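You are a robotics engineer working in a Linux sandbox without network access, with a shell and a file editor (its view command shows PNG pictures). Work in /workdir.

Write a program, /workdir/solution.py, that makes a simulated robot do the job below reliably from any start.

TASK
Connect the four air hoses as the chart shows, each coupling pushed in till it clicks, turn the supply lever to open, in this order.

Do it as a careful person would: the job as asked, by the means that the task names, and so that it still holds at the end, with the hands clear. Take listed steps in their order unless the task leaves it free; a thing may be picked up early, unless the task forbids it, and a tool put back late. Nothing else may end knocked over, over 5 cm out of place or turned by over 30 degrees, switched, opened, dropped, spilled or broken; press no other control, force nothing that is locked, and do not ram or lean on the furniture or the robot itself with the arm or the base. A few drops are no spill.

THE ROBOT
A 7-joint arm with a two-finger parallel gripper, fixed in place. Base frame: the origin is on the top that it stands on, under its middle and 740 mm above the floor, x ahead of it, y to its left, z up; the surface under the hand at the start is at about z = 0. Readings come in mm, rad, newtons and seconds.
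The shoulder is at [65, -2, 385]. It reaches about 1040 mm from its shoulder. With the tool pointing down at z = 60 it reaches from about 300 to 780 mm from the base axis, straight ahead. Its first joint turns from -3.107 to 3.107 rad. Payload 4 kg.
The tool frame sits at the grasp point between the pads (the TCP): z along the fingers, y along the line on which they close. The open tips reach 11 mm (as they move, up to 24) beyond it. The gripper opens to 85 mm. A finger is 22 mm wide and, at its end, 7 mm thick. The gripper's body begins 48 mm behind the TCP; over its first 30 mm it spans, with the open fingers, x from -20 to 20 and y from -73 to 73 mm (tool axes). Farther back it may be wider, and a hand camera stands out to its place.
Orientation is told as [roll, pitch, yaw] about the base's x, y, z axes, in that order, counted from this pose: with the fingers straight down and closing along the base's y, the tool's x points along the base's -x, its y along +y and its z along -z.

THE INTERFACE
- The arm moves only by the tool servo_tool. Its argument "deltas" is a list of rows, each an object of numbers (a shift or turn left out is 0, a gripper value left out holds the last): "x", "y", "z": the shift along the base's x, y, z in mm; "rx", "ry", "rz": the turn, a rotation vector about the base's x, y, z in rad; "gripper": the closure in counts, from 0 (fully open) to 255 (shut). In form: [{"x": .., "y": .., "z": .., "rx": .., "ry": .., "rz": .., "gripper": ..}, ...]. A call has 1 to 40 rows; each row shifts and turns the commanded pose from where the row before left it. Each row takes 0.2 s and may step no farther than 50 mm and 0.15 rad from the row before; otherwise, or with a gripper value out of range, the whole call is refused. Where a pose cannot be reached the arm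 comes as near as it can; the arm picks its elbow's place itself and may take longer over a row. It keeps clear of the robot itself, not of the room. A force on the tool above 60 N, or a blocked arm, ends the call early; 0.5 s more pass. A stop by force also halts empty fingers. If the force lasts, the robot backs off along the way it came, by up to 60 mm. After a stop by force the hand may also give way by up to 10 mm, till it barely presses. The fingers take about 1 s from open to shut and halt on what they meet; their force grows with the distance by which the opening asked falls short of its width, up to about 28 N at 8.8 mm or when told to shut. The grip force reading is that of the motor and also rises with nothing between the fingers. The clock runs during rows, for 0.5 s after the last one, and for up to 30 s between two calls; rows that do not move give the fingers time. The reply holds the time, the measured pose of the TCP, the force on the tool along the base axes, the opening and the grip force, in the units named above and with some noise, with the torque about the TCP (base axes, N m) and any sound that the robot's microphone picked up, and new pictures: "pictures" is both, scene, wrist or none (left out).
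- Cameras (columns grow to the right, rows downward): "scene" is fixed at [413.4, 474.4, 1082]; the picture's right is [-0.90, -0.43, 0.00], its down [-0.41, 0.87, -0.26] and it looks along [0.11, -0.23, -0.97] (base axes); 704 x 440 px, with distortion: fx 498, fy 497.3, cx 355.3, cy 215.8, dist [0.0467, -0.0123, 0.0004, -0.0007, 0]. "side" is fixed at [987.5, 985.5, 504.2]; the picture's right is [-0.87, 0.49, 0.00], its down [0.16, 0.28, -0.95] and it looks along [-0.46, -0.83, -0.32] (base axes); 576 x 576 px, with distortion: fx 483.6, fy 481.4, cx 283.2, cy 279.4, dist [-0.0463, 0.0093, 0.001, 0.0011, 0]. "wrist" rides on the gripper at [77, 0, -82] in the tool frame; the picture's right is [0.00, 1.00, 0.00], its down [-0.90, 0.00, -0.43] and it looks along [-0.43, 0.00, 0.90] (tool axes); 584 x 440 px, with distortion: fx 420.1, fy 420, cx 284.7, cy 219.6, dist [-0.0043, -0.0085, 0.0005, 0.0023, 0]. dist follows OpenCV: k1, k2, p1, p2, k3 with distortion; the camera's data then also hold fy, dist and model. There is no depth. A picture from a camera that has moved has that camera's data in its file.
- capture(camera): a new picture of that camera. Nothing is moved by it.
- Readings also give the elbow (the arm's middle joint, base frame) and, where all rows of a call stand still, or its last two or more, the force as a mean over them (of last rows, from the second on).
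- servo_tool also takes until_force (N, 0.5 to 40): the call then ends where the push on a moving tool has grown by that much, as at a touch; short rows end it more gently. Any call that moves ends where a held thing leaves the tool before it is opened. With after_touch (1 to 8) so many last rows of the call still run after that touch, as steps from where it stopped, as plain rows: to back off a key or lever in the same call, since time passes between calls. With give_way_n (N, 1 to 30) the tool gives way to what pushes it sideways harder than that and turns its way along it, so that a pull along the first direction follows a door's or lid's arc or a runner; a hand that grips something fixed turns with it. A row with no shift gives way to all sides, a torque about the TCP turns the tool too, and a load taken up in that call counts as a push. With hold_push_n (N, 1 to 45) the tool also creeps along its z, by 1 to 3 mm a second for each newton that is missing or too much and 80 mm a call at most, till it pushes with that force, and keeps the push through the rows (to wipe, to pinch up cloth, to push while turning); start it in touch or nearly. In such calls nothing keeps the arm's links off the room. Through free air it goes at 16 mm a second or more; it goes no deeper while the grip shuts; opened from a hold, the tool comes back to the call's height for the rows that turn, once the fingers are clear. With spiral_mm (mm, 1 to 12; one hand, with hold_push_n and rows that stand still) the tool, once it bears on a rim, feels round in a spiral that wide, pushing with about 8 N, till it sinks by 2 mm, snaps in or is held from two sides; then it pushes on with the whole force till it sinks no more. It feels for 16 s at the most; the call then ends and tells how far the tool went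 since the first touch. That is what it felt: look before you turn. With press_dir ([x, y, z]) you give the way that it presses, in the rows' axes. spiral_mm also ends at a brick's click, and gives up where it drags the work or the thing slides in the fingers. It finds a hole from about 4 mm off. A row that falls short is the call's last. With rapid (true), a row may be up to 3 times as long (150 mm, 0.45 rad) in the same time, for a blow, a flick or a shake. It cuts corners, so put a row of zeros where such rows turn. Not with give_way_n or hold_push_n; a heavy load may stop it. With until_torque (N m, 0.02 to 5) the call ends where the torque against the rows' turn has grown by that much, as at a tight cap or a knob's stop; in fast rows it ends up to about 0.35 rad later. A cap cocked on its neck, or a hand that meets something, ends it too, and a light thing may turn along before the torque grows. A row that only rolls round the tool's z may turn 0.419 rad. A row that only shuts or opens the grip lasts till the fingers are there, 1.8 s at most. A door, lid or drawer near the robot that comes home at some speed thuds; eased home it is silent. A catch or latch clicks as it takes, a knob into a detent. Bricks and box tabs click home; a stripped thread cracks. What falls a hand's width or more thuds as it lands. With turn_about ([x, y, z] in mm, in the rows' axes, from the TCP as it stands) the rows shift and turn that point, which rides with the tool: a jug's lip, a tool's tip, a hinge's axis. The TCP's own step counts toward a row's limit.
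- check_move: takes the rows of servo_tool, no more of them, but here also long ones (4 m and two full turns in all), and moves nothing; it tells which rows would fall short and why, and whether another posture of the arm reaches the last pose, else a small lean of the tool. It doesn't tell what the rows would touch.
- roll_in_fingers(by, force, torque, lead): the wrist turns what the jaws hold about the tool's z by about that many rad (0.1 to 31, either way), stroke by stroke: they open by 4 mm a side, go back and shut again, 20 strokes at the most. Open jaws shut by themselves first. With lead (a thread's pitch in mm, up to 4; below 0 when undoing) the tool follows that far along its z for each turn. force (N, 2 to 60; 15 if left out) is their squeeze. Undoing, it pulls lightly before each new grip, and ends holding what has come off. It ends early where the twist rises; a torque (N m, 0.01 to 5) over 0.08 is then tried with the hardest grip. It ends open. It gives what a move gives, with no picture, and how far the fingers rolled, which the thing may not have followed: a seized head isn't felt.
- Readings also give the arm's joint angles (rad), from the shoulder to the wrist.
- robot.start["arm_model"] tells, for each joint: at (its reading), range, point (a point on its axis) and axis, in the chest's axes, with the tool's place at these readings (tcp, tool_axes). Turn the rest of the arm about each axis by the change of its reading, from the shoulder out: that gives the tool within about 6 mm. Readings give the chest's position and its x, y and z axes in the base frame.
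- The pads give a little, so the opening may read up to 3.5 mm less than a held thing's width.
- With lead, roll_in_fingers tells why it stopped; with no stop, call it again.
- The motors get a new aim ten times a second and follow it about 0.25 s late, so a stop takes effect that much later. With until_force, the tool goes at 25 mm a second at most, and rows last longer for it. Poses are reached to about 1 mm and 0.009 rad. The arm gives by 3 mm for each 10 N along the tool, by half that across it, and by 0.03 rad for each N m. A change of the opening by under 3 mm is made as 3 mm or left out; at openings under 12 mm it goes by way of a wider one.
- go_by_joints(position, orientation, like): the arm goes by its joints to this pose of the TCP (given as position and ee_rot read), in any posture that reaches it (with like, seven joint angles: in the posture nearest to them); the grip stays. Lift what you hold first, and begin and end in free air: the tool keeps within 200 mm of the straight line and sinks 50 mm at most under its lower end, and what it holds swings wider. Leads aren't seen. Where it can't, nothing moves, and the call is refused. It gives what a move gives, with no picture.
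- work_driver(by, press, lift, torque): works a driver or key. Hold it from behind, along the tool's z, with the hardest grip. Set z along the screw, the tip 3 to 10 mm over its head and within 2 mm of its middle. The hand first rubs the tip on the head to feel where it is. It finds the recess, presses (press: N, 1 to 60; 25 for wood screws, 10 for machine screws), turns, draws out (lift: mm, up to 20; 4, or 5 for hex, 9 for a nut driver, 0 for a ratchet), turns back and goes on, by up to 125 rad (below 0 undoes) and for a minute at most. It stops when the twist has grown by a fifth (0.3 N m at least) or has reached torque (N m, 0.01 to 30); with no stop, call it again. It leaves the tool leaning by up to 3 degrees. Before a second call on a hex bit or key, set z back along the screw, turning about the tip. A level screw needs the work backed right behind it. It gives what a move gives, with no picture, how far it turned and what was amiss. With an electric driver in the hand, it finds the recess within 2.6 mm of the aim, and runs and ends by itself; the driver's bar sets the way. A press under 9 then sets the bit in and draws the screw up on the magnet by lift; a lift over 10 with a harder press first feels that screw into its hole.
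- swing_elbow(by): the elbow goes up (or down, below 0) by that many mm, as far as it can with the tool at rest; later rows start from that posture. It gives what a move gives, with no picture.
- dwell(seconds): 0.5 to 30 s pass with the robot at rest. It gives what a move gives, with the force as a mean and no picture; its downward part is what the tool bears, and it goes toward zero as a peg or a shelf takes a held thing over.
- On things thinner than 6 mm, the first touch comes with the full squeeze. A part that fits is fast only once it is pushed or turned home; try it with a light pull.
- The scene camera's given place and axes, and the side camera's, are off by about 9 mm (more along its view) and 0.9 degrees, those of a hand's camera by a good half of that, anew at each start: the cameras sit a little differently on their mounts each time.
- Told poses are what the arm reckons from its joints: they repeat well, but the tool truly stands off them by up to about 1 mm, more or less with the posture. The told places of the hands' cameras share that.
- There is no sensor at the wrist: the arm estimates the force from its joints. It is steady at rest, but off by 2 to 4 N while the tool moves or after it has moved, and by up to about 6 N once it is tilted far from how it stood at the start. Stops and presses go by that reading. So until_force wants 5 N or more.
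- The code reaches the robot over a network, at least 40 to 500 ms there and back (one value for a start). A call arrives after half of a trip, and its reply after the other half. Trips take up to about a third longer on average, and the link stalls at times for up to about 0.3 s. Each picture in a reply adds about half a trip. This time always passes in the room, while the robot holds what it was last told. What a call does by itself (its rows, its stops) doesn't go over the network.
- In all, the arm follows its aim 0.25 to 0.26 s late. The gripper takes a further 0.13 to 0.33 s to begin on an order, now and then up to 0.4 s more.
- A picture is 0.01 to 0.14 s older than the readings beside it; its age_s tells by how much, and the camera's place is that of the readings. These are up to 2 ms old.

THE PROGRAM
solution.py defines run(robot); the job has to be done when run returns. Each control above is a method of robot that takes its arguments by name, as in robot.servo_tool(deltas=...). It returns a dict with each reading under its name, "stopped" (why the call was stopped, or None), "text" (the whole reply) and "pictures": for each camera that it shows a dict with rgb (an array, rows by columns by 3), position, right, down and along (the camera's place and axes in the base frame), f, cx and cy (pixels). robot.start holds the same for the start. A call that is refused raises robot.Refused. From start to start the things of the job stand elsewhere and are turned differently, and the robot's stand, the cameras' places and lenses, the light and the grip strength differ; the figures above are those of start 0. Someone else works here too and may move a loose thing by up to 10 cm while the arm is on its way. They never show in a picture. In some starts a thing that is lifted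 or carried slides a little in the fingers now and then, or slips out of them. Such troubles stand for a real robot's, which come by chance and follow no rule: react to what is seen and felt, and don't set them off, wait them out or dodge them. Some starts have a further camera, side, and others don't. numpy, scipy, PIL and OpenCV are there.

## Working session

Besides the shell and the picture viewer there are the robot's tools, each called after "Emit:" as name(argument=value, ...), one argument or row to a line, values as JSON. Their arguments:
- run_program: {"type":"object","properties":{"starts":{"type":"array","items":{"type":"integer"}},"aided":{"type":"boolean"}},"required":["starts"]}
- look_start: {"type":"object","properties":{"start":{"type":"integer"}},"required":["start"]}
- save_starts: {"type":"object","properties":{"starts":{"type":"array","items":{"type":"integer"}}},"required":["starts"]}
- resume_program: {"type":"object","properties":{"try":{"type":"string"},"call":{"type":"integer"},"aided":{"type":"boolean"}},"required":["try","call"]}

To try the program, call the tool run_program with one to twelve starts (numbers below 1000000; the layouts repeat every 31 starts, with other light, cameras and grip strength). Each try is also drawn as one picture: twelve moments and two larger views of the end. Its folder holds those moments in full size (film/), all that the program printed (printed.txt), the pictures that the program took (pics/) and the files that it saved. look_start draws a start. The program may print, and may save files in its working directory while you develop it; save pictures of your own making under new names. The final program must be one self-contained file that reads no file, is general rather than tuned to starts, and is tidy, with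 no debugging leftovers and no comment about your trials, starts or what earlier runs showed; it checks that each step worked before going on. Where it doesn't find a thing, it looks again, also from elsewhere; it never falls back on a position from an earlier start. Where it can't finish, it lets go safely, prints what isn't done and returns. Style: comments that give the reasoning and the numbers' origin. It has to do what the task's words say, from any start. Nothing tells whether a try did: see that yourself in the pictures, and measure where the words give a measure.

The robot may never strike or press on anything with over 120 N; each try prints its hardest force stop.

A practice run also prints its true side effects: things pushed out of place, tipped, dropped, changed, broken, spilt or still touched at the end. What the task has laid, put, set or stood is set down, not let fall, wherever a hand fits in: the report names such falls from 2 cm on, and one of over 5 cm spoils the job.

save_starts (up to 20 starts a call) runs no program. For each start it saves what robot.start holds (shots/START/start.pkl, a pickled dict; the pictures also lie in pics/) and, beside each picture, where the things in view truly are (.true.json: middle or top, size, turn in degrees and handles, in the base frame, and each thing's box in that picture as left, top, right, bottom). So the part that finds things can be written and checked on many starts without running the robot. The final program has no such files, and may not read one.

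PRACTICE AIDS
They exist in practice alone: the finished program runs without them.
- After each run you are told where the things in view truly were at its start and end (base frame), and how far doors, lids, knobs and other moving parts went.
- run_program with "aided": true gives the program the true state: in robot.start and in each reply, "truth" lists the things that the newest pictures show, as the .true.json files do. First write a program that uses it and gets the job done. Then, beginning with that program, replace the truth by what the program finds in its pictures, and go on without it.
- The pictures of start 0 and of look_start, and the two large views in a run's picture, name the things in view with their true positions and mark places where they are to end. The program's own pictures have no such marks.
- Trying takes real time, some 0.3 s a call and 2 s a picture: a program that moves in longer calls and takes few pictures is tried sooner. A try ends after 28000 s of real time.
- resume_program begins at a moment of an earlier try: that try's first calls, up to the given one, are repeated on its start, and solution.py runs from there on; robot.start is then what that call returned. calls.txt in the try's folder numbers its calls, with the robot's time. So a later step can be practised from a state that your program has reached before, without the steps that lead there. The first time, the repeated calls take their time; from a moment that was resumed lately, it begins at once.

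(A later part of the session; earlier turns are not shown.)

```bash
cd /workdir; sed -n 900,1422p solution.py
```

```text
    def pinches(self, line):
        """Where the bare hose can be taken: index in the line, heading, grasps and cost."""
        for i in range(3, len(line) - 3):
            heading = heading_of(line[i + 2] - line[i - 2])
            if grasps := self.grasps(line[i], heading):
                cramped = np.clip(5 - self.finger_room(line[i], heading), 0, 6)
                failures = self.failures_near(line[i], 15) + self.failures_near(line[i], 60)
                yield i, heading, grasps, 50 * cramped + 100 * failures

    def way_out(self, point):
        return point + max(0, FORECOURT - self.station.outward(point)) * self.station.out

    def cheapest(self, costs, grasps, ways, turns, heights=CARRY_Z, nipple=None, port=None):
        """The move along the cheapest way whose turns the last joint can follow."""
        if port is None:   # a place that did no good isn't tried again at once
            costs = costs + 60 * (cdist(ways[-1], self.tries) < 80).sum(1)
        for i in np.argsort(costs)[:np.isfinite(costs).sum()]:
            outward = heading_of(ways[:, i] - SHOULDER)
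            options = []
            for grasp in grasps:
                first = outward[0] + wrap(grasp[3] - outward[0])
                options.append((np.abs(first + turns[:, i] - outward).max(), first))
            strain, first = min(options)
            if strain < WRIST_TURN:
                route = np.c_[ways[:, i], first + turns[:, i], np.zeros((len(ways), 2))]
                route[:, 2] = heights
                return [Move(costs[i], self.colour, np.r_[grasps[0][:3], first, 0, 0],
                             nipple, route, port)]
        return []

    def plug_moves(self, collar, nipple):
        """Takes a coupling to a port, straight or by way of a spot that leaves the other
        end in a good place. The hand turns with the hose, which so gets no twist."""
        point = collar - BEHIND_COLLAR * level(nipple)
        grasps = self.grasps(point, nipple)
        # A hexagon that rests on another hose would be held too high to meet the hole.
        perched = self.gap(around(collar, nipple, range(4, 28, 4), [0])).min() < 5
        if (not grasps or perched or self.finger_room(point, nipple) < 3
                or self.failures_near(point, 15)):
            return
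        start = self.way_out(point)
        ends = self.hose.line[[0, -1]]
        other = self.anchors[0] if self.anchors else ends[length(ends - collar).argmax()]
        # The bend behind the held coupling takes up about 15 mm.
        slack = HOSE_LENGTH - BEHIND_COLLAR - (FORECOURT - SEATED if self.anchors else 15)
        slack = max(slack, length(start - other))
        for port in self.open_ports:
            goal = self.station.before(port, FORECOURT)
            stops = np.vstack([(start + goal) / 2, self.spots])
            ways = np.r_[np.linspace(start, stops, 7), np.linspace(stops, goal, 7)[1:]]
            tails = dragged(other, slack, ways)
            spans = length(ways - tails)
            bearings = np.unwrap(heading_of(ways - tails), axis=0)
            first = wrap(nipple - bearings[0])
            last = wrap(self.station.heading + np.pi - bearings[-1])
            bends = np.r_[np.linspace(first, 0, 7), np.linspace(0, last, 7)[1:]]
            # Ends that come close together throw the hose into a coil.
            costs = (0.04 * length(np.diff(ways, axis=0)).sum(0)
                     + 0.5 * np.maximum(np.minimum(spans[[0, -1]].min(0), 250) - spans.min(0), 0))
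            if self.anchors:
                # Slack bulges the way that the hose is bowed already. So an end on the wrong
                # side swings over nearly taut, and the hand bends it the right way as soon as
                # slack comes: fully at the 125 mm that a half circle takes up.
                wrong_side = (ways - other) @ (goal - other) < 0
                costs += 0.5 * np.max(wrong_side * (min(spans[0, 0], 310) - spans), axis=0)
                costs[length(stops - other) > slack - 15] = np.inf
                share = np.maximum.accumulate(np.clip((spans[0] - spans) / 125, 0, 1)) ** 0.5
                share = np.maximum(share, np.linspace([0], [1], len(ways)))
                bends = first + (last - first) * share
            else:
                # A dragged coupling ploughs up the hoses that it meets.
                ploughs = self.gap(np.linspace(tails[:-1], tails[1:], 4)).min((0, 1)) < 10
                costs += (self.crowding(tails[-1]) + 0.04 * length(tails[-1] - other)
                          + 0.4 * np.maximum(280 - spans[-1], 0) + 40 * ploughs
                          + 0.3 * self.windup(tails[-1], goal, sum(self.open_ports) - port))
            turns = bearings + bends - bearings[0] - bends[0]
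            yield from self.cheapest(costs, grasps, ways, turns, nipple=nipple, port=port)

    def lift_moves(self):
        """Lifts the hose by its middle, clear of the others, and lays it in a free place.
        It hangs as an arch 215 mm high, which would kink if it were stood on its tips.
        So it is tipped over sideways, and comes to lie as a V 260 wide and 135 deep."""
        line = self.hose.line
        headings = np.tile(np.arange(18) * 20 * DEG, len(self.spots))
        spots, ahead = np.repeat(self.spots, 18, axis=0), level(headings - 90 * DEG)
        legs = np.linspace(-1, 1, 21)[:, None, None]
        bodies = spots + 130 * legs * level(headings) - 135 * np.abs(legs) ** 1.6 * ahead
        arc = np.linspace(0, 80 * DEG, 7)
        landings = spots - 180 * (1 - np.sin(arc))[:, None, None] * ahead
        costs = (self.crowding(bodies[[0, -1]]).sum(0) + self.trespass(bodies).max(0)
                 + np.maximum(60 - self.gap(bodies), 0).mean(0)
                 + 3 * np.maximum(50 - self.urgent.query(bodies)[0].min(0), 0)
                 + 0.02 * (700 - length(spots - self.station.origin)))   # fill from the far end
        costs[self.station.room(np.r_[bodies, landings]).min(0) < -20] = np.inf
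        for i, heading, grasps, cost in self.pinches(line):
            # How far this may be from the middle, with what doesn't show of the hose.
            doubt = 8 * abs(i - (len(line) - 1) / 2) + abs(HOSE_LENGTH - 8 * (len(line) - 1)) / 2
            if doubt < 55:
                ways = np.r_[np.linspace(self.way_out(line[i]), landings[0], 7), landings]
                turns = np.outer(np.minimum(np.arange(14) / 6, 1),
                                 wrap(2 * (headings - heading)) / 2)
                heights = np.r_[[255 + doubt] * 7, GRASP_Z + (215 + doubt) * np.cos(arc)]
                yield from self.cheapest(costs + cost + 0.5 * doubt, grasps, ways, turns, heights)

    def drag_moves(self, line):
        """Pinches the hose and drags it, so that the line's last end comes to lie free."""
        for i, heading, grasps, cost in self.pinches(line):
            if self.anchors:
                other = self.anchors[0] - (FORECOURT - SEATED) * self.station.out
                slack = length(line[0] - other) + 8 * i - 35   # spare, not to tug at the plug
                rest = max(HOSE_LENGTH - 35 - slack, 24)
            else:
                other, slack, rest = line[0], 8 * i, 8 * (len(line) - 1 - i)
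            if slack < 90:
                continue
            ways = np.linspace(self.way_out(line[i]), self.spots, 7)
            tails = dragged(other, np.inf if self.anchors else slack, ways)
            spans = length(ways - tails)
            bearings = np.unwrap(heading_of(ways - tails), axis=0)
            turns = bearings - bearings[0] - np.linspace(0, wrap(heading - bearings[0]), len(ways))
            # An end of up to 150 mm rides along with the hand; from 230 mm on it trails.
            stiff = np.clip((230 - rest) / 80, 0, 1)
            ends = np.array([self.spots + rest * level(bearings[-1]),
                             dragged(line[-1], rest, ways)[-1]])
            nipples = ends + 35 * level(heading_of(ends - self.spots))
            outcomes = 2 * self.crowding(ends) + 2 * np.maximum(25 - self.gap(nipples), 0)
            costs = (cost + 0.15 * rest + 0.04 * length(self.spots - line[i])
                     + 0.4 * np.maximum(slack - spans[-1], 0)
                     + 0.3 * np.maximum(np.minimum(spans[0], spans[-1]) - spans.min(0), 0))
            if self.anchors:
                bend = wrap(heading_of(line[-1] - line[-3]) - heading_of(line[-1] - other))
                outcomes += self.windup(ends, other, self.open_ports[0], bend)
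                costs += 3 * np.maximum(150 - spans[-1], 0)   # so short a stretch would curl
                costs[spans[-1] > slack] = np.inf
            else:   # lifting is better, where it can be done
                outcomes += self.trespass(ends) / 2
                costs += 150 + 0.2 * self.crowding(tails[-1]) + self.trespass(tails[-1]) / 2
            costs[length(self.spots - line[i]) < 40] = np.inf
            yield from self.cheapest(costs + [stiff, 1 - stiff] @ outcomes, grasps, ways, turns)

    def best(self):
        """The hose's best move, its cost now telling how soon it is due; else None."""
        moves = []
        if self.anchors or not self.hindered or len(self.tries) > 2:
            moves = [move for end in self.hose.couplings for move in self.plug_moves(*end)]
        if not moves:
            lines = [self.hose.line, self.hose.line[::-1]]
            if self.anchors:
                lines = [min(lines, key=lambda line: length(line[0] - self.anchors[0]))]
            else:
                moves.extend(self.lift_moves())
            moves.extend(move for line in lines for move in self.drag_moves(line))
        if not moves:
            return None
        move = min(moves, key=lambda move: move.cost)
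        # A hose that is begun is finished first; then comes one that can be begun, then
        # one that has to make way. One that two tries haven't helped lets others go first.
        rank = 0 if self.anchors else 1 if not self.hindered else 2 if self.in_the_way else 5
        in_vain = len(self.tries)
        if self.anchors and move.port is not None:   # drags that freed its end did help
            in_vain = np.sum(length(self.tries - self.station.before(move.port, FORECOURT)) < 1)
        rank += self.buried + max(in_vain - 1, 0)
        return move._replace(cost=move.cost + 300 * rank)


# ---------------------------------------------------------------- the job

class Job:
    def __init__(self, robot):
        self.arm = Arm(robot)
        self.station = None
        self.wanted = None      # the hose colour for each port
        self.setbacks = []      # places on the table where a grasp came to nothing
        self.tries = defaultdict(list)   # where each hose was to go since the last plug
        self.lever_open = False

    def find_station(self):
        """Looks over the table for the ports, then measures them from close by."""
        arm = self.arm
        arm.unfold()
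        for heading, y, x in itertools.product((90, -90, 0), (60, -140, 260), (500, 380, 620)):
            arm.straighten(viewing_pose(np.array([x, y, PORT_Z]), heading * DEG, 55 * DEG, 480))
            views = [arm.look()]
            ports = find_port_row(views[0])
            if ports is not None:
                break
        else:
            raise GiveUp("the ports were not found")
        facing = heading_of(np.cross(ports[-1] - ports[0], UP))
        # Block, angle off its face's normal, elevation, distance and roll. The valve block
        # is first: its row of four can't be mistaken, and tells just where the rest are.
        middle = [(1, 45, 45, 230, 0), (1, 0, 35, 220, 0), (1, -45, 50, 230, 0),
                  (1, 0, 50, 240, -110)]
        sides = [(0, 0, 54, 200, 0), (0, 45, 45, 230, 0), (2, 0, 54, 200, 0), (2, -35, 50, 210, 0)]
        sightings = np.zeros(8)
        for aside, bearings in itertools.product((0, -15, 15), (middle, sides)):
            for block, angle, elevation, distance, roll in bearings:
                views.append(arm.look_at(
                    ports[BLOCKS[block]].mean(0), facing + (angle + aside) * DEG,
                    elevation * DEG, distance, roll * DEG))
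            ports, arm.mount, sightings = adjust_ports(views, ports, sightings.max() < 2)
            if sightings.min() >= 2 and bearings is sides:
                self.station = Station(ports)
                arm.rise()
                return
        raise GiveUp("not all ports could be measured")

    def study_chart(self):
        """The chart stands to the left of the blocks."""
        for left, angle, distance in ((370, 35, 470), (400, 30, 380), (420, 25, 560),
                                      (300, 15, 560), (520, 40, 520), (100, 0, 600),
                                      (-300, 0, 600)):
            self.wanted = read_chart(self.arm.look_at(
                self.station.place([left, -110, 150]), self.station.heading + angle * DEG,
                40 * DEG, distance))
            if self.wanted is not None:
                return
        raise GiveUp("the chart could not be read")

    def look_down(self, target, heading, distance, elevation=90 * DEG):
        """A picture from above, the hand turned off that heading only as the reach asks."""
        def awkward(turn):
            pose = viewing_pose(target, heading + turn, elevation, distance)
            wound = abs(wrap(pose[3] - heading_of(wrist_of(pose)))) > WRIST_TURN - 10 * DEG
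            near_mast = max(0, 130 - box_distance(pose[:3] * [1, 1, 0], Station.FOOT))
            return out_of_reach(pose) + near_mast + 15 * abs(turn) + 1000 * wound

        turn = min(np.arange(-11, 13) * 15 * DEG, key=awkward)
        return self.arm.look_at(target, heading + turn, elevation, distance)

    def survey(self, thorough):
        """The table and the hoses on it. It looks after ends that run out of the
        pictures, and all round if a hose doesn't show at all."""
        arm, station = self.arm, self.station
        halves = sorted(station.place([[160, 200, 0], [-160, 200, 0]]),
                        key=lambda target: length(target - arm.aim[:3]))
        views = [arm.look_at(target, station.heading, 85 * DEG, 510) for target in halves]
        self.check_plugs([port for port in station.plugged if not any(
            collar_distance(view, station, port, self.wanted[port]) for view in views)])
        views.append(self.look_down(station.place([-200, 400, 0]), station.heading, 500))
        for last in (False, True):
            table = Table(station, views)
            hoses = {colour: hose for colour in range(4) if (hose := table.hose(colour))}
            targets = [end for hose in hoses.values() for end in table.unseen_ends(hose)
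                       if station.room(end) > -30]
            if thorough or len(hoses) < 4:
                targets = station.place(
                    [[-420, 400, 0], [-300, 130, 0], [100, 380, 0], [320, 150, 0]])
            if last or not len(targets):
                return table, hoses
            for target in targets:
                if length(target - views[-1].eye * [1, 1, 0]) > 100:
                    views.append(self.look_down(target, station.heading, 450))

    def next_move(self, thorough=False):
        table, hoses = self.survey(thorough)
        moves = []
        for colour in hoses:
            if not self.station.plugged.issuperset(np.flatnonzero(self.wanted == colour)):
                moves.append(Planner(self.station, hoses, colour, self.wanted,
                                     self.setbacks, self.tries[colour]).best())
        return min(filter(None, moves), key=lambda move: move.cost, default=None)

    def confirm(self, move):
        """The grasp as a close look finds it now; None if the hose is gone or hemmed in."""
        point = move.grasp[:3] * [1, 1, 0]
        table = Table(self.station, [self.look_down(point, move.grasp[3], 260)])
        if move.nipple is None:
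            headings = move.grasp[3] + np.arange(-24, 25, 3) * DEG
            points = around(point, move.grasp[3], [0], np.arange(-16, 16.1, 0.5))
            scores = table.hose_likeness(move.colour, points[:, None], headings, 14)
            i, j = np.unravel_index(scores.argmax(), scores.shape)
            if scores.max() < 0.4:
                return None
            found = [(table.footing(points[i], headings[j]), headings[j] - move.grasp[3])]
            # A loose hose may be dragged along with it, but none that is plugged in.
            shunned = {self.wanted[port] for port in self.station.plugged}
        else:
            found = [(collar - BEHIND_COLLAR * level(nipple), wrap(nipple - move.nipple))
                     for collar, nipple in table.couplings(move.colour)]
            shunned = set(range(4))
        for place, turn in found:
            grasp = np.r_[place[:2], GRASP_Z, move.grasp[3] + turn, 0, 0]
            ground = around(place, grasp[3], range(-10, 11, 2), range(-16, 17, 2))
            crowded = table.shows(shunned - {move.colour}, ground).mean() > 0.08
            if (length(place - point) < 25 and abs(turn) < 25 * DEG and out_of_reach(grasp) < 1
                    and self.station.clearance(grasp) > 2 and not crowded):
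                return grasp
        return None

    def holds(self, width):
        """The pads give by up to 3.5 mm."""
        return -3.5 < self.arm.width - width < 0.8

    def take(self, move):
        """Grasps the coupling's collar or the hose. If that fails, it leaves it lying."""
        arm = self.arm
        grasp = self.confirm(move)
        if grasp is None:
            return False
        arm.move(at_height(grasp, TRAVEL_Z), opening=OPENING)
        if arm.width > OPENING + 3:
            arm.grip(OPENING)
        if arm.settle(at_height(grasp, GRASP_Z + 16)):
            # Fingers that land on something stop higher than the table would stop them.
            arm.move(shifted(grasp, -0.5 * UP), until_force=10, rest=1)
            if arm.pose[2] < GRASP_Z + 1.2:
                arm.grip(0)
                if self.holds(COLLAR_WIDTH) or move.nipple is None and self.holds(HOSE_WIDTH):
                    return True
        self.let_go(OPENING)
        return False

    def let_go(self, opening):
        if self.arm.width < OPENING - 2:
            self.arm.grip(opening)
        self.arm.rise()

    def lay_down(self):
        """Lowers the hand till it meets the table or a hose on it, and lets go."""
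        if self.arm.width > 1.5:   # else it has slipped out already
            self.arm.move(at_height(self.arm.aim, GRASP_Z + 1), until_force=8)
        self.let_go(42)   # wider than a coupling is long, which else may wedge crosswise

    def short_of(self, pose):
        """How far the hand is from that pose, along the ports' axis."""
        return (self.arm.pose - pose)[:3] @ self.station.out

    def push(self, seat):
        """Pushes the held coupling on; True at the click. The arm gives about 1 mm for
        each newton, so the aim goes far past the seat, in steps that watch the force."""
        arm, out = self.arm, self.station.out
        # A coupling that is askew jams. Swaying it under the push takes it through the
        # place where it is straight.
        sways = np.diff([[0, 0], [0, 4], [4, 0], [-4, 0], [0, -4]], axis=0).tolist()
        for _ in range(18):
            short, force = self.short_of(seat), arm.force @ out
            on_face = short > UNLATCHED + 2.5 and force > 15
            lost = short < -6
            if arm.heard_click or on_face or lost:
                break
            if force < 27 and self.short_of(arm.aim) < 28:   # clicks come at up to 24 N
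                # The push also bends the hand off the port's axis: each step puts it back.
                step = shifted(seat - arm.pose, (short - 4) * out)
            elif sways:
                step = np.r_[tool_axes(seat)[:, 1:] @ sways.pop(0), 0, 0, 0]
            else:
                break
            if not arm.move(arm.aim + step, pace=0.08, rest=1):
                break
        clicked = arm.heard_click
        # The push comes off but for 2 mm: a pull of a few newtons would unplug it.
        arm.move(shifted(seat, (self.short_of(seat) - 2) * out), pace=0.3)
        return clicked or arm.heard_click

    def push_home(self, seat):
        """Pushes a coupling whose nipple is in the hole; True at the click."""
        if self.push(seat):
            return True
        if not -3 < self.short_of(seat) < UNLATCHED + 1:
            return False
        # It is askew in the fingers, but deep enough to stay while they take it anew.
        self.arm.grip(OPENING)
        self.arm.settle(shifted(seat, (UNLATCHED + 1) * self.station.out), pace=0.2)
        self.arm.grip(0)
        return self.holds(COLLAR_WIDTH) and self.push(seat)

    def insert(self, seat):
        """Touches the block with the nipple until it sinks in, and pushes; True at the
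        click. The hole takes it from 1.5 mm off, so the touches lie 2.5 mm apart. They
        lie rather low, since the hose's weight tips the nipple up between the pads."""
        arm, out, across = self.arm, self.station.out, tool_axes(seat)[:, 1:]
        face = NIPPLE + 0.5
        for aside, lower in ((0, 0.5), (0, 3), (0, -2), (0, 5.5), (2.2, 1.7), (-2.2, 1.7),
                             (2.2, -0.8), (-2.2, -0.8), (0, 8)):
            before = shifted(seat, (NIPPLE + 8) * out + across @ [aside, lower])
            if not (arm.settle(before, pace=0.5) and self.holds(COLLAR_WIDTH)):
                break
            arm.move(shifted(before, -15 * out), pace=0.08)
            short = self.short_of(seat)
            # In the hole this push stays under 9 N; a harder one only makes the pads give.
            sunk = short + max(arm.force @ out - 9, 0) < face - 2
            # The hole levels the coupling, so the hand goes most of the way up again.
            if sunk and self.push_home(shifted(seat, across @ [aside, lower / 3])):
                return True
            face = short if sunk else max(face, short)
            arm.move(before, pace=0.3)
        return False

    def plug(self, port, route):
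        """Carries the held coupling to its port and plugs it in, or else lays it down."""
        arm, station = self.arm, self.station
        inward = route[-1, 3] + wrap(2 * (station.heading - route[-1, 3])) / 2
        seat = station.seat_pose(port, inward)
        route[-5:, 4] = np.linspace(0, seat[4], 5)
        if arm.move(*route, pace=0.8):
            if self.insert(seat):
                arm.grip(OPENING)
                arm.move(shifted(arm.aim, 3 * station.out - 30 * tool_axes(seat)[:, 2]))
                arm.rise()
                station.plugged.add(port)
                self.tries.clear()
                return
            arm.move(shifted(seat, (FORECOURT - SEATED) * station.out), pace=0.3)
            # A second end goes all the way back, which draws its loop out again.
            second = any(self.wanted[port] == self.wanted[other] for other in station.plugged)
            arm.move(*route[:0 if second else -6:-1], pace=0.7)
        self.lay_down()

    def shift(self, route):
        """Carries the held hose to its new place. Hanging ends first come to rest."""
        aloft = route[:, 2] == route[0, 2]
        # It may catch on a hose that is plugged in: then the hand stops rather than tugs.
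        care = {"until_force": 12} if self.station.plugged else {}
        if self.arm.move(*route[aloft], pace=0.7, rest=3, **care) and not aloft.all():
            self.arm.move(*route[~aloft], pace=0.45)
        self.lay_down()

    def carry_out(self, move):
        self.tries[move.colour].append(move.route[-1, :3] * [1, 1, 0])
        if not self.take(move):
            self.setbacks.append(move.grasp[:3] * [1, 1, 0])
            return
        route = np.vstack([at_height(self.arm.aim, move.route[0, 2]), move.route])
        if move.port is None:
            self.shift(route)
        else:
            self.plug(move.port, route)

    def check_plugs(self, ports):
        """Looks closely at these plugged couplings. One that stands out is pushed home;
        one that is gone or stays out no longer counts as plugged."""
        arm, station = self.arm, self.station
        for block in BLOCKS:
            view = None
            for port in set(range(8)[block]) & set(ports):
                for attempt in range(3):
                    view = view or self.look_down(
                        station.ports[block].mean(0) + SEATED * station.out,
                        station.heading + 0.3 * attempt, 240, 80 * DEG)
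                    distance = collar_distance(view, station, port, self.wanted[port])
                    if distance and distance < SEATED + UNLATCHED / 2:
                        break
                    view = None
                    if distance and attempt < 2:
                        seat = station.seat_pose(port, station.heading)
                        grasp = shifted(seat, (distance - SEATED) * station.out)
                        above = shifted(grasp, -110 * tool_axes(seat)[:, 2])
                        arm.move(above, opening=OPENING, rest=4)
                        if arm.settle(grasp, pace=0.5):
                            arm.grip(0)
                            self.push(seat)
                            arm.grip(OPENING)
                        arm.move(above)
                else:
                    station.plugged.discard(port)

    def connect_hoses(self):
        # Eight moves if all goes well; the rest is for shifting hoses and for mishaps.
        for _ in range(45):
            move = self.next_move() or self.next_move(thorough=True)
            if move:
                self.carry_out(move)
            elif self.setbacks:
                self.setbacks.clear()
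            else:
                raise GiveUp("no loose hose shows where it can be taken")
            if len(self.station.plugged) == 8:
                self.check_plugs(range(8))
                if len(self.station.plugged) == 8:
                    return
        raise GiveUp("the hoses could not all be connected")

    def open_lever(self):
        """Takes the bar near its end and leads it round its pivot to the label OPEN."""
        arm, station = self.arm, self.station
        for attempt in range(5):
            view = self.look_down(station.place([-35, -25, LEVER_Z]),
                                  station.heading + 0.2 * attempt, 220, 85 * DEG)
            lever = find_lever(view, station)
            if lever is None:
                continue
            pivot, heading = lever
            turn = wrap(station.heading - heading)
            if abs(turn) < 4 * DEG:
                self.lever_open = True
                return
            # The tips end 2 mm under the bar; 2 degrees more make up the play in the pads.
            arc = [np.r_[(pivot + 34 * level(angle))[:2], LEVER_Z + 18, angle, 0, 0]
                   for angle in heading + np.linspace(0, turn + 2 * DEG, 16)]
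            arm.move(shifted(arc[0], 50 * UP), opening=30, rest=4)
            if arm.settle(shifted(arc[0], 20 * UP)) and arm.move(arc[0], until_force=10):
                arm.grip(0)
                if abs(arm.width - LEVER[1]) < 3:
                    arm.move(*arc[1:], until_force=30, rest=2)
                arm.grip(30)
            arm.move(shifted(arm.aim, 60 * UP))
        raise GiveUp("the lever could not be turned")

    def withdraw(self):
        """Sets down what the hand may hold and lifts it clear."""
        if self.arm.width < OPENING - 2:
            self.lay_down()
        self.arm.move(at_height(self.arm.aim, max(self.arm.aim[2], 250)))

    def left_undone(self):
        plugged = self.station.plugged if self.station else ()
        undone = [f"port {name}" for port, name in enumerate(PORT_NAMES) if port not in plugged]
        return undone + ["the supply lever"] * (not self.lever_open)


def run(robot):
    job = Job(robot)
    try:
        job.find_station()
        job.study_chart()
        job.connect_hoses()
        job.open_lever()
        print("All four hoses are connected as the chart shows, and the supply is open.")
    except (GiveUp, robot.Refused) as reason:
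        print(f"Stopped: {reason}. Not done: {', '.join(job.left_undone())}.")
        job.arm.aim = job.arm.pose
    job.withdraw()
```

Emit:
run_program(
  starts=[2000,2001,2002,2003,2004,2005,2006,2007,2008,2009,2010,2011],
)

```text
start 2000: the program ran to its end; ended at 869 s after 560 calls; force stops 0; side effects: none; picture: runs/032_start2000/film.png
truly, at the start (base frame, mm): blue air hose middle [282.0, 224.0, 3.0]; blue hose coupling middle [494.0, 216.0, 7.0], turned -93.0 degrees; blue hose coupling middle [70.0, 235.0, 7.0], turned -93.0 degrees; black air hose middle [529.0, 112.0, 3.0]; black hose coupling middle [737.0, 70.0, 7.0], turned -101.0 degrees; black hose coupling middle [320.0, 151.0, 7.0], turned -101.0 degrees; red air hose middle [388.0, 303.0, 3.0]; red hose coupling middle [600.0, 286.0, 7.0], turned -95.0 degrees; red hose coupling middle [176.0, 325.0, 7.0], turned -95.0 degrees; yellow air hose middle [351.0, 84.0, 3.0]; yellow hose coupling middle [563.0, 93.0, 7.0], turned -87.0 degrees; yellow hose coupling middle [139.0, 72.0, 7.0], turned -87.0 degrees; supply lever middle [371.0, 20.0, 108.0], turned to 0.0 degrees (shut 0.0, open 90.0)
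truly, at the end (base frame, mm): blue air hose middle [520.0, 179.0, 24.0]; blue hose coupling middle [580.0, 70.0, 40.0], turned 0.0 degrees; blue hose coupling middle [457.0, 70.0, 40.0], turned -180.0 degrees; black air hose middle [496.0, 165.0, 31.0]; black hose coupling middle [381.0, 70.0, 40.0], turned -180.0 degrees; black hose coupling middle [620.0, 70.0, 40.0], turned 1.0 degrees; red air hose middle [314.0, 170.0, 20.0]; red hose coupling middle [419.0, 70.0, 39.0], turned -176.0 degrees; red hose coupling middle [220.0, 71.0, 40.0], turned 0.0 degrees; yellow air hose middle [267.0, 174.0, 24.0]; yellow hose coupling middle [343.0, 71.0, 40.0], turned -177.0 degrees; yellow hose coupling middle [180.0, 70.0, 40.0], turned -2.0 degrees; supply lever middle [350.0, 41.0, 108.0], turned to 90.0 degrees (shut 0.0, open 90.0)
truly, parts that move: supply lever turns from 0 (shut) to 90 (open) degrees: 0 at the start, 0 to 90 on the way, 90 at the end
All four hoses are connected as the chart shows, and the supply is open.

start 2001: the program ran to its end; ended at 599 s after 385 calls; force stops 0; side effects: none; picture: runs/032_start2001/film.png
truly, at the start (base frame, mm): blue air hose middle [454.0, 74.0, 3.0]; blue hose coupling middle [662.0, 119.0, 7.0], turned -78.0 degrees; blue hose coupling middle [247.0, 31.0, 7.0], turned -77.0 degrees; black air hose middle [614.0, 40.0, 5.0]; black hose coupling middle [823.0, 56.0, 7.0], turned -97.0 degrees; black hose coupling middle [412.0, -20.0, 7.0], turned -71.0 degrees; red air hose middle [537.0, 187.0, 3.0]; red hose coupling middle [750.0, 193.0, 7.0], turned -89.0 degrees; red hose coupling middle [325.0, 185.0, 7.0], turned -89.0 degrees; yellow air hose middle [551.0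, 25.0, 4.0]; yellow hose coupling middle [759.0, -17.0, 7.0], turned 82.0 degrees; yellow hose coupling middle [341.0, 41.0, 7.0], turned -89.0 degrees; supply lever middle [521.0, -80.0, 108.0], turned to 0.0 degrees (shut 0.0, open 90.0)
truly, at the end (base frame, mm): blue air hose middle [666.0, 78.0, 20.0]; blue hose coupling middle [730.0, -31.0, 40.0], turned -179.0 degrees; blue hose coupling middle [607.0, -31.0, 40.0], turned 0.0 degrees; black air hose middle [649.0, 64.0, 28.0]; black hose coupling middle [531.0, -31.0, 40.0], turned -180.0 degrees; black hose coupling middle [770.0, -31.0, 40.0], turned 179.0 degrees; red air hose middle [467.0, 71.0, 20.0]; red hose coupling middle [569.0, -31.0, 40.0], turned -179.0 degrees; red hose coupling middle [370.0, -30.0, 40.0], turned 1.0 degrees; yellow air hose middle [412.0, 76.0, 21.0]; yellow hose coupling middle [493.0, -31.0, 40.0], turned -180.0 degrees; yellow hose coupling middle [330.0, -31.0, 40.0], turned -1.0 degrees; supply lever middle [500.0, -59.0, 108.0], turned to 90.0 degrees (shut 0.0, open 90.0)
truly, parts that move: supply lever turns from 0 (shut) to 90 (open) degrees: 0 at the start, 0 to 90 on the way, 90 at the end
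All four hoses are connected as the chart shows, and the supply is open.

start 2002: the program ran to its end; ended at 804 s after 421 calls; force stops 0; side effects: none; picture: runs/032_start2002/film.png
truly, at the start (base frame, mm): blue air hose middle [437.0, 207.0, 3.0]; blue hose coupling middle [649.0, 185.0, 7.0], turned -97.0 degrees; blue hose coupling middle [227.0, 232.0, 7.0], turned -95.0 degrees; black air hose middle [516.0, 89.0, 3.0]; black hose coupling middle [728.0, 102.0, 7.0], turned -86.0 degrees; black hose coupling middle [304.0, 73.0, 7.0], turned -86.0 degrees; red air hose middle [511.0, 218.0, 4.0]; red hose coupling middle [724.0, 225.0, 7.0], turned -88.0 degrees; red hose coupling middle [299.0, 211.0, 7.0], turned -91.0 degrees; yellow air hose middle [584.0, 68.0, 3.0]; yellow hose coupling middle [797.0, 76.0, 7.0], turned -87.0 degrees; yellow hose coupling middle [372.0, 55.0, 7.0], turned -87.0 degrees; supply lever middle [471.0, -30.0, 108.0], turned to 0.0 degrees (shut 0.0, open 90.0)
truly, at the end (base frame, mm): blue air hose middle [616.0, 128.0, 21.0]; blue hose coupling middle [680.0, 19.0, 40.0], turned -179.0 degrees; blue hose coupling middle [557.0, 19.0, 40.0], turned 0.0 degrees; black air hose middle [599.0, 117.0, 29.0]; black hose coupling middle [720.0, 19.0, 40.0], turned 179.0 degrees; black hose coupling middle [481.0, 19.0, 40.0], turned 180.0 degrees; red air hose middle [431.0, 117.0, 26.0]; red hose coupling middle [519.0, 19.0, 40.0], turned -179.0 degrees; red hose coupling middle [320.0, 20.0, 40.0], turned 2.0 degrees; yellow air hose middle [361.0, 126.0, 21.0]; yellow hose coupling middle [443.0, 19.0, 40.0], turned -180.0 degrees; yellow hose coupling middle [280.0, 20.0, 40.0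], turned 0.0 degrees; supply lever middle [450.0, -9.0, 108.0], turned to 90.0 degrees (shut 0.0, open 90.0); piping chart middle [871.0, -134.0, 133.0], turned -170.0 degrees
truly, parts that move: supply lever turns from 0 (shut) to 90 (open) degrees: 0 at the start, 0 to 90 on the way, 90 at the end
All four hoses are connected as the chart shows, and the supply is open.

start 2003: the program ran to its end; ended at 689 s after 404 calls; force stops 0; side effects: none; picture: runs/032_start2003/film.png
truly, at the start (base frame, mm): blue air hose middle [539.0, 240.0, 3.0]; blue hose coupling middle [751.0, 229.0, 7.0], turned -94.0 degrees; blue hose coupling middle [327.0, 255.0, 7.0], turned -94.0 degrees; black air hose middle [591.0, 110.0, 3.0]; black hose coupling middle [803.0, 134.0, 7.0], turned -83.0 degrees; black hose coupling middle [381.0, 81.0, 7.0], turned -83.0 degrees; red air hose middle [523.0, 311.0, 3.0]; red hose coupling middle [735.0, 330.0, 7.0], turned -86.0 degrees; red hose coupling middle [311.0, 297.0, 7.0], turned -86.0 degrees; yellow air hose middle [562.0, 194.0, 3.0]; yellow hose coupling middle [775.0, 190.0, 7.0], turned -91.0 degrees; yellow hose coupling middle [350.0, 195.0, 7.0], turned -91.0 degrees; supply lever middle [571.0, 20.0, 108.0], turned to 0.0 degrees (shut 0.0, open 90.0)
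truly, at the end (base frame, mm): blue air hose middle [721.0, 177.0, 25.0]; blue hose coupling middle [657.0, 70.0, 40.0], turned 1.0 degrees; blue hose coupling middle [780.0, 70.0, 40.0], turned 180.0 degrees; black air hose middle [700.0, 163.0, 20.0]; black hose coupling middle [581.0, 70.0, 40.0], turned -180.0 degrees; black hose coupling middle [820.0, 70.0, 40.0], turned -2.0 degrees; red air hose middle [518.0, 171.0, 21.0]; red hose coupling middle [619.0, 70.0, 40.0], turned -180.0 degrees; red hose coupling middle [420.0, 70.0, 40.0], turned 0.0 degrees; yellow air hose middle [459.0, 174.0, 21.0]; yellow hose coupling middle [380.0, 70.0, 40.0], turned -178.0 degrees; yellow hose coupling middle [543.0, 70.0, 40.0], turned 1.0 degrees; supply lever middle [550.0, 41.0, 108.0], turned to 90.0 degrees (shut 0.0, open 90.0)
truly, parts that move: supply lever turns from 0 (shut) to 90 (open) degrees: 0 at the start, 0 to 90 on the way, 90 at the end
All four hoses are connected as the chart shows, and the supply is open.

start 2004: the program ran to its end; ended at 805 s after 502 calls; force stops 0; side effects: none; picture: runs/032_start2004/film.png
truly, at the start (base frame, mm): blue air hose middle [587.0, 209.0, 3.0]; blue hose coupling middle [799.0, 187.0, 7.0], turned -96.0 degrees; blue hose coupling middle [376.0, 232.0, 7.0], turned -95.0 degrees; black air hose middle [531.0, 187.0, 6.0]; black hose coupling middle [731.0, 150.0, 7.0], turned -88.0 degrees; black hose coupling middle [373.0, 312.0, 7.0], turned -148.0 degrees; red air hose middle [625.0, 314.0, 3.0]; red hose coupling middle [832.0, 265.0, 7.0], turned -104.0 degrees; red hose coupling middle [419.0, 367.0, 7.0], turned -104.0 degrees; yellow air hose middle [432.0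, 151.0, 4.0]; yellow hose coupling middle [639.0, 133.0, 7.0], turned 75.0 degrees; yellow hose coupling middle [224.0, 117.0, 7.0], turned -78.0 degrees; supply lever middle [521.0, 20.0, 108.0], turned to 0.0 degrees (shut 0.0, open 90.0)
truly, at the end (base frame, mm): blue air hose middle [672.0, 177.0, 26.0]; blue hose coupling middle [607.0, 69.0, 40.0], turned 1.0 degrees; blue hose coupling middle [730.0, 69.0, 40.0], turned 179.0 degrees; black air hose middle [649.0, 166.0, 24.0]; black hose coupling middle [531.0, 69.0, 40.0], turned 1.0 degrees; black hose coupling middle [770.0, 69.0, 40.0], turned 0.0 degrees; red air hose middle [472.0, 170.0, 29.0]; red hose coupling middle [370.0, 69.0, 40.0], turned 0.0 degrees; red hose coupling middle [569.0, 69.0, 40.0], turned 179.0 degrees; yellow air hose middle [407.0, 176.0, 21.0]; yellow hose coupling middle [493.0, 69.0, 40.0], turned 180.0 degrees; yellow hose coupling middle [330.0, 69.0, 40.0], turned 0.0 degrees; supply lever middle [500.0, 41.0, 108.0], turned to 90.0 degrees (shut 0.0, open 90.0)
truly, parts that move: supply lever turns from 0 (shut) to 90 (open) degrees: 0 at the start, 0 to 90 on the way, 90 at the end
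All four hoses are connected as the chart shows, and the supply is open.

start 2005: the program ran to its end; ended at 772 s after 499 calls; force stops 0; side effects: none; picture: runs/032_start2005/film.png
truly, at the start (base frame, mm): blue air hose middle [593.0, 140.0, 3.0]; blue hose coupling middle [804.0, 118.0, 7.0], turned -96.0 degrees; blue hose coupling middle [382.0, 165.0, 7.0], turned -96.0 degrees; black air hose middle [541.0, 71.0, 5.0]; black hose coupling middle [750.0, 77.0, 7.0], turned -99.0 degrees; black hose coupling middle [336.0, 20.0, 7.0], turned -74.0 degrees; red air hose middle [385.0, 231.0, 3.0]; red hose coupling middle [596.0, 257.0, 7.0], turned -83.0 degrees; red hose coupling middle [174.0, 208.0, 7.0], turned -83.0 degrees; yellow air hose middle [409.0, 82.0, 3.0]; yellow hose coupling middle [612.0, 19.0, 7.0], turned -108.0 degrees; yellow hose coupling middle [203.0, 134.0, 7.0], turned -105.0 degrees; supply lever middle [471.0, -30.0, 108.0], turned to 0.0 degrees (shut 0.0, open 90.0)
truly, at the end (base frame, mm): blue air hose middle [629.0, 122.0, 25.0]; blue hose coupling middle [557.0, 19.0, 40.0], turned 0.0 degrees; blue hose coupling middle [680.0, 19.0, 40.0], turned 179.0 degrees; black air hose middle [601.0, 112.0, 22.0]; black hose coupling middle [720.0, 19.0, 40.0], turned 0.0 degrees; black hose coupling middle [481.0, 19.0, 40.0], turned 0.0 degrees; red air hose middle [418.0, 122.0, 25.0]; red hose coupling middle [519.0, 19.0, 40.0], turned -180.0 degrees; red hose coupling middle [320.0, 19.0, 40.0], turned 1.0 degrees; yellow air hose middle [363.0, 126.0, 23.0]; yellow hose coupling middle [443.0, 19.0, 40.0], turned 180.0 degrees; yellow hose coupling middle [280.0, 19.0, 40.0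], turned 1.0 degrees; supply lever middle [450.0, -9.0, 108.0], turned to 90.0 degrees (shut 0.0, open 90.0)
truly, parts that move: supply lever turns from 0 (shut) to 90 (open) degrees: 0 at the start, 0 to 90 on the way, 90 at the end
All four hoses are connected as the chart shows, and the supply is open.

start 2006: the program ran to its end; ended at 730 s after 458 calls; force stops 0; side effects: hose blue a on the floor; hose blue b on the floor; picture: runs/032_start2006/film.png
truly, at the start (base frame, mm): blue air hose middle [544.0, 43.0, 5.0]; blue hose coupling middle [750.0, 93.0, 7.0], turned -81.0 degrees; blue hose coupling middle [335.0, 5.0, 7.0], turned -85.0 degrees; black air hose middle [494.0, 53.0, 3.0]; black hose coupling middle [701.0, 13.0, 7.0], turned -99.0 degrees; black hose coupling middle [284.0, 62.0, 7.0], turned -84.0 degrees; red air hose middle [344.0, 203.0, 3.0]; red hose coupling middle [549.0, 262.0, 7.0], turned -75.0 degrees; red hose coupling middle [139.0, 149.0, 7.0], turned -75.0 degrees; yellow air hose middle [359.0, 90.0, 3.0]; yellow hose coupling middle [571.0, 100.0, 7.0], turned -91.0 degrees; yellow hose coupling middle [148.0, 68.0, 7.0], turned -86.0 degrees; supply lever middle [421.0, -80.0, 108.0], turned to 0.0 degrees (shut 0.0, open 90.0)
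truly, at the end (base frame, mm): blue air hose middle [397.0, 378.0, -732.0]; blue hose coupling middle [509.0, 490.0, -733.0], turned -77.0 degrees; blue hose coupling middle [490.0, 270.0, -733.0], turned -101.0 degrees; black air hose middle [549.0, 65.0, 21.0]; black hose coupling middle [670.0, -31.0, 40.0], turned -179.0 degrees; black hose coupling middle [431.0, -31.0, 40.0], turned 0.0 degrees; red air hose middle [369.0, 72.0, 24.0]; red hose coupling middle [469.0, -31.0, 40.0], turned -179.0 degrees; red hose coupling middle [270.0, -31.0, 40.0], turned 0.0 degrees; yellow air hose middle [310.0, 76.0, 21.0]; yellow hose coupling middle [393.0, -31.0, 40.0], turned 180.0 degrees; yellow hose coupling middle [230.0, -30.0, 40.0], turned -1.0 degrees; supply lever middle [421.0, -80.0, 108.0], turned to 0.0 degrees (shut 0.0, open 90.0); piping chart middle [813.0, -187.0, 133.0], turned -172.0 degrees
truly, parts that move: supply lever turns from 0 (shut) to 90 (open) degrees: 0 at the start, 0 to 0 on the way, 0 at the end
Stopped: no loose hose shows where it can be taken. Not done: port UP, port 1, the supply lever.

start 2007: the program ran to its end; ended at 673 s after 440 calls; force stops 0; side effects: none; picture: runs/032_start2007/film.png
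truly, at the start (base frame, mm): blue air hose middle [650.0, 167.0, 4.0]; blue hose coupling middle [856.0, 111.0, 7.0], turned -105.0 degrees; blue hose coupling middle [444.0, 218.0, 7.0], turned -107.0 degrees; black air hose middle [449.0, 158.0, 3.0]; black hose coupling middle [660.0, 138.0, 7.0], turned -94.0 degrees; black hose coupling middle [237.0, 169.0, 7.0], turned -92.0 degrees; red air hose middle [598.0, 317.0, 3.0]; red hose coupling middle [807.0, 279.0, 7.0], turned -101.0 degrees; red hose coupling middle [390.0, 359.0, 7.0], turned -101.0 degrees; yellow air hose middle [589.0, 211.0, 3.0]; yellow hose coupling middle [802.0, 217.0, 7.0], turned -88.0 degrees; yellow hose coupling middle [377.0, 202.0, 7.0], turned -89.0 degrees; supply lever middle [521.0, 20.0, 108.0], turned to 0.0 degrees (shut 0.0, open 90.0)
truly, at the end (base frame, mm): blue air hose middle [654.0, 173.0, 19.0]; blue hose coupling middle [730.0, 69.0, 40.0], turned -179.0 degrees; blue hose coupling middle [607.0, 69.0, 40.0], turned 0.0 degrees; black air hose middle [649.0, 166.0, 25.0]; black hose coupling middle [770.0, 69.0, 40.0], turned -179.0 degrees; black hose coupling middle [531.0, 70.0, 40.0], turned -179.0 degrees; red air hose middle [468.0, 172.0, 26.0]; red hose coupling middle [569.0, 69.0, 40.0], turned -179.0 degrees; red hose coupling middle [370.0, 70.0, 40.0], turned 1.0 degrees; yellow air hose middle [414.0, 174.0, 23.0]; yellow hose coupling middle [330.0, 70.0, 40.0], turned -180.0 degrees; yellow hose coupling middle [493.0, 70.0, 40.0], turned 180.0 degrees; supply lever middle [500.0, 41.0, 108.0], turned to 90.0 degrees (shut 0.0, open 90.0)
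truly, parts that move: supply lever turns from 0 (shut) to 90 (open) degrees: 0 at the start, 0 to 90 on the way, 90 at the end
All four hoses are connected as the chart shows, and the supply is open.

start 2008: the program ran to its end; ended at 777 s after 494 calls; force stops 0; side effects: none; picture: runs/032_start2008/film.png
truly, at the start (base frame, mm): blue air hose middle [370.0, 291.0, 3.0]; blue hose coupling middle [581.0, 274.0, 7.0], turned -95.0 degrees; blue hose coupling middle [158.0, 312.0, 7.0], turned -95.0 degrees; black air hose middle [541.0, 190.0, 5.0]; black hose coupling middle [750.0, 225.0, 7.0], turned -82.0 degrees; black hose coupling middle [335.0, 138.0, 7.0], turned -76.0 degrees; red air hose middle [496.0, 337.0, 3.0]; red hose coupling middle [708.0, 357.0, 7.0], turned -85.0 degrees; red hose coupling middle [284.0, 321.0, 7.0], turned -85.0 degrees; yellow air hose middle [394.0, 179.0, 3.0]; yellow hose coupling middle [602.0, 141.0, 7.0], turned -99.0 degrees; yellow hose coupling middle [185.0, 181.0, 7.0], turned -80.0 degrees; supply lever middle [471.0, 70.0, 108.0], turned to 0.0 degrees (shut 0.0, open 90.0)
truly, at the end (base frame, mm): blue air hose middle [622.0, 227.0, 24.0]; blue hose coupling middle [557.0, 119.0, 40.0], turned 1.0 degrees; blue hose coupling middle [680.0, 119.0, 40.0], turned -178.0 degrees; black air hose middle [599.0, 213.0, 25.0]; black hose coupling middle [481.0, 119.0, 40.0], turned -180.0 degrees; black hose coupling middle [720.0, 119.0, 40.0], turned -180.0 degrees; red air hose middle [417.0, 222.0, 24.0]; red hose coupling middle [519.0, 119.0, 40.0], turned -179.0 degrees; red hose coupling middle [320.0, 120.0, 40.0], turned 1.0 degrees; yellow air hose middle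 [359.0, 226.0, 22.0]; yellow hose coupling middle [443.0, 119.0, 40.0], turned -180.0 degrees; yellow hose coupling middle [280.0, 120.0, 40.0], turned 0.0 degrees; supply lever middle [450.0, 91.0, 108.0], turned to 90.0 degrees (shut 0.0, open 90.0)
truly, parts that move: supply lever turns from 0 (shut) to 90 (open) degrees: 0 at the start, 0 to 90 on the way, 90 at the end
All four hoses are connected as the chart shows, and the supply is open.

start 2009: the program ran to its end; ended at 621 s after 375 calls; force stops 0; side effects: none; picture: runs/032_start2009/film.png
truly, at the start (base frame, mm): blue air hose middle [396.0, 269.0, 3.0]; blue hose coupling middle [605.0, 308.0, 7.0], turned -80.0 degrees; blue hose coupling middle [187.0, 234.0, 7.0], turned -80.0 degrees; black air hose middle [420.0, 171.0, 3.0]; black hose coupling middle [632.0, 172.0, 7.0], turned -89.0 degrees; black hose coupling middle [208.0, 166.0, 7.0], turned -89.0 degrees; red air hose middle [478.0, 353.0, 3.0]; red hose coupling middle [689.0, 322.0, 7.0], turned -99.0 degrees; red hose coupling middle [269.0, 387.0, 7.0], turned -99.0 degrees; yellow air hose middle [583.0, 241.0, 3.0]; yellow hose coupling middle [796.0, 248.0, 7.0], turned -88.0 degrees; yellow hose coupling middle [371.0, 230.0, 7.0], turned -88.0 degrees; supply lever middle [471.0, 70.0, 108.0], turned to 0.0 degrees (shut 0.0, open 90.0)
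truly, at the end (base frame, mm): blue air hose middle [621.0, 226.0, 24.0]; blue hose coupling middle [557.0, 119.0, 40.0], turned 1.0 degrees; blue hose coupling middle [680.0, 119.0, 40.0], turned -180.0 degrees; black air hose middle [599.0, 215.0, 20.0]; black hose coupling middle [720.0, 119.0, 40.0], turned -179.0 degrees; black hose coupling middle [481.0, 119.0, 40.0], turned 0.0 degrees; red air hose middle [417.0, 221.0, 22.0]; red hose coupling middle [519.0, 120.0, 40.0], turned -179.0 degrees; red hose coupling middle [320.0, 119.0, 40.0], turned 0.0 degrees; yellow air hose middle [360.0, 226.0, 22.0]; yellow hose coupling middle [443.0, 119.0, 40.0], turned 179.0 degrees; yellow hose coupling middle [280.0, 119.0, 40.0], turned 0.0 degrees; supply lever middle [450.0, 91.0, 108.0], turned to 90.0 degrees (shut 0.0, open 90.0)
truly, parts that move: supply lever turns from 0 (shut) to 90 (open) degrees: 0 at the start, 0 to 90 on the way, 90 at the end
All four hoses are connected as the chart shows, and the supply is open.

start 2010: the program ran to its end; ended at 815 s after 416 calls; force stops 0; side effects: none; picture: runs/032_start2010/film.png
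truly, at the start (base frame, mm): blue air hose middle [645.0, 175.0, 3.0]; blue hose coupling middle [855.0, 204.0, 7.0], turned -83.0 degrees; blue hose coupling middle [434.0, 150.0, 7.0], turned -83.0 degrees; black air hose middle [537.0, 139.0, 3.0]; black hose coupling middle [749.0, 150.0, 7.0], turned -86.0 degrees; black hose coupling middle [325.0, 123.0, 7.0], turned -86.0 degrees; red air hose middle [588.0, 359.0, 3.0]; red hose coupling middle [797.0, 395.0, 7.0], turned -81.0 degrees; red hose coupling middle [378.0, 327.0, 7.0], turned -81.0 degrees; yellow air hose middle [513.0, 227.0, 3.0]; yellow hose coupling middle [724.0, 248.0, 7.0], turned -84.0 degrees; yellow hose coupling middle [301.0, 201.0, 7.0], turned -84.0 degrees; supply lever middle [521.0, 70.0, 108.0], turned to 0.0 degrees (shut 0.0, open 90.0)
truly, at the end (base frame, mm): blue air hose middle [673.0, 226.0, 24.0]; blue hose coupling middle [607.0, 119.0, 40.0], turned 1.0 degrees; blue hose coupling middle [730.0, 119.0, 40.0], turned 180.0 degrees; black air hose middle [649.0, 214.0, 21.0]; black hose coupling middle [531.0, 119.0, 40.0], turned -180.0 degrees; black hose coupling middle [770.0, 119.0, 40.0], turned 0.0 degrees; red air hose middle [468.0, 222.0, 25.0]; red hose coupling middle [569.0, 120.0, 40.0], turned 179.0 degrees; red hose coupling middle [370.0, 119.0, 40.0], turned 0.0 degrees; yellow air hose middle [410.0, 226.0, 21.0]; yellow hose coupling middle [493.0, 119.0, 40.0], turned -180.0 degrees; yellow hose coupling middle [330.0, 119.0, 40.0], turned 0.0 degrees; supply lever middle [500.0, 91.0, 108.0], turned to 90.0 degrees (shut 0.0, open 90.0)
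truly, parts that move: supply lever turns from 0 (shut) to 90 (open) degrees: 0 at the start, 0 to 90 on the way, 90 at the end
All four hoses are connected as the chart shows, and the supply is open.

start 2011: the program ran to its end; ended at 624 s after 401 calls; force stops 0; side effects: none; picture: runs/032_start2011/film.png
truly, at the start (base frame, mm): blue air hose middle [420.0, 332.0, 3.0]; blue hose coupling middle [633.0, 330.0, 7.0], turned -91.0 degrees; blue hose coupling middle [208.0, 338.0, 7.0], turned -91.0 degrees; black air hose middle [411.0, 183.0, 3.0]; black hose coupling middle [621.0, 166.0, 7.0], turned -94.0 degrees; black hose coupling middle [204.0, 158.0, 7.0], turned -71.0 degrees; red air hose middle [582.0, 370.0, 3.0]; red hose coupling middle [794.0, 381.0, 7.0], turned -88.0 degrees; red hose coupling middle [370.0, 364.0, 7.0], turned -88.0 degrees; yellow air hose middle [600.0, 213.0, 5.0]; yellow hose coupling middle [807.0, 261.0, 7.0], turned -77.0 degrees; yellow hose coupling middle [393.0, 168.0, 7.0], turned -86.0 degrees; supply lever middle [471.0, 120.0, 108.0], turned to 0.0 degrees (shut 0.0, open 90.0)
truly, at the end (base frame, mm): blue air hose middle [625.0, 276.0, 25.0]; blue hose coupling middle [557.0, 170.0, 40.0], turned 0.0 degrees; blue hose coupling middle [680.0, 169.0, 40.0], turned -179.0 degrees; black air hose middle [602.0, 263.0, 23.0]; black hose coupling middle [720.0, 169.0, 40.0], turned 1.0 degrees; black hose coupling middle [481.0, 169.0, 40.0], turned -180.0 degrees; red air hose middle [418.0, 272.0, 26.0]; red hose coupling middle [519.0, 169.0, 40.0], turned 180.0 degrees; red hose coupling middle [320.0, 170.0, 40.0], turned 0.0 degrees; yellow air hose middle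 [363.0, 276.0, 24.0]; yellow hose coupling middle [280.0, 169.0, 40.0], turned 1.0 degrees; yellow hose coupling middle [443.0, 169.0, 40.0], turned 180.0 degrees; supply lever middle [450.0, 141.0, 108.0], turned to 90.0 degrees (shut 0.0, open 90.0)
truly, parts that move: supply lever turns from 0 (shut) to 90 (open) degrees: 0 at the start, 0 to 90 on the way, 90 at the end
All four hoses are connected as the chart shows, and the supply is open.
```

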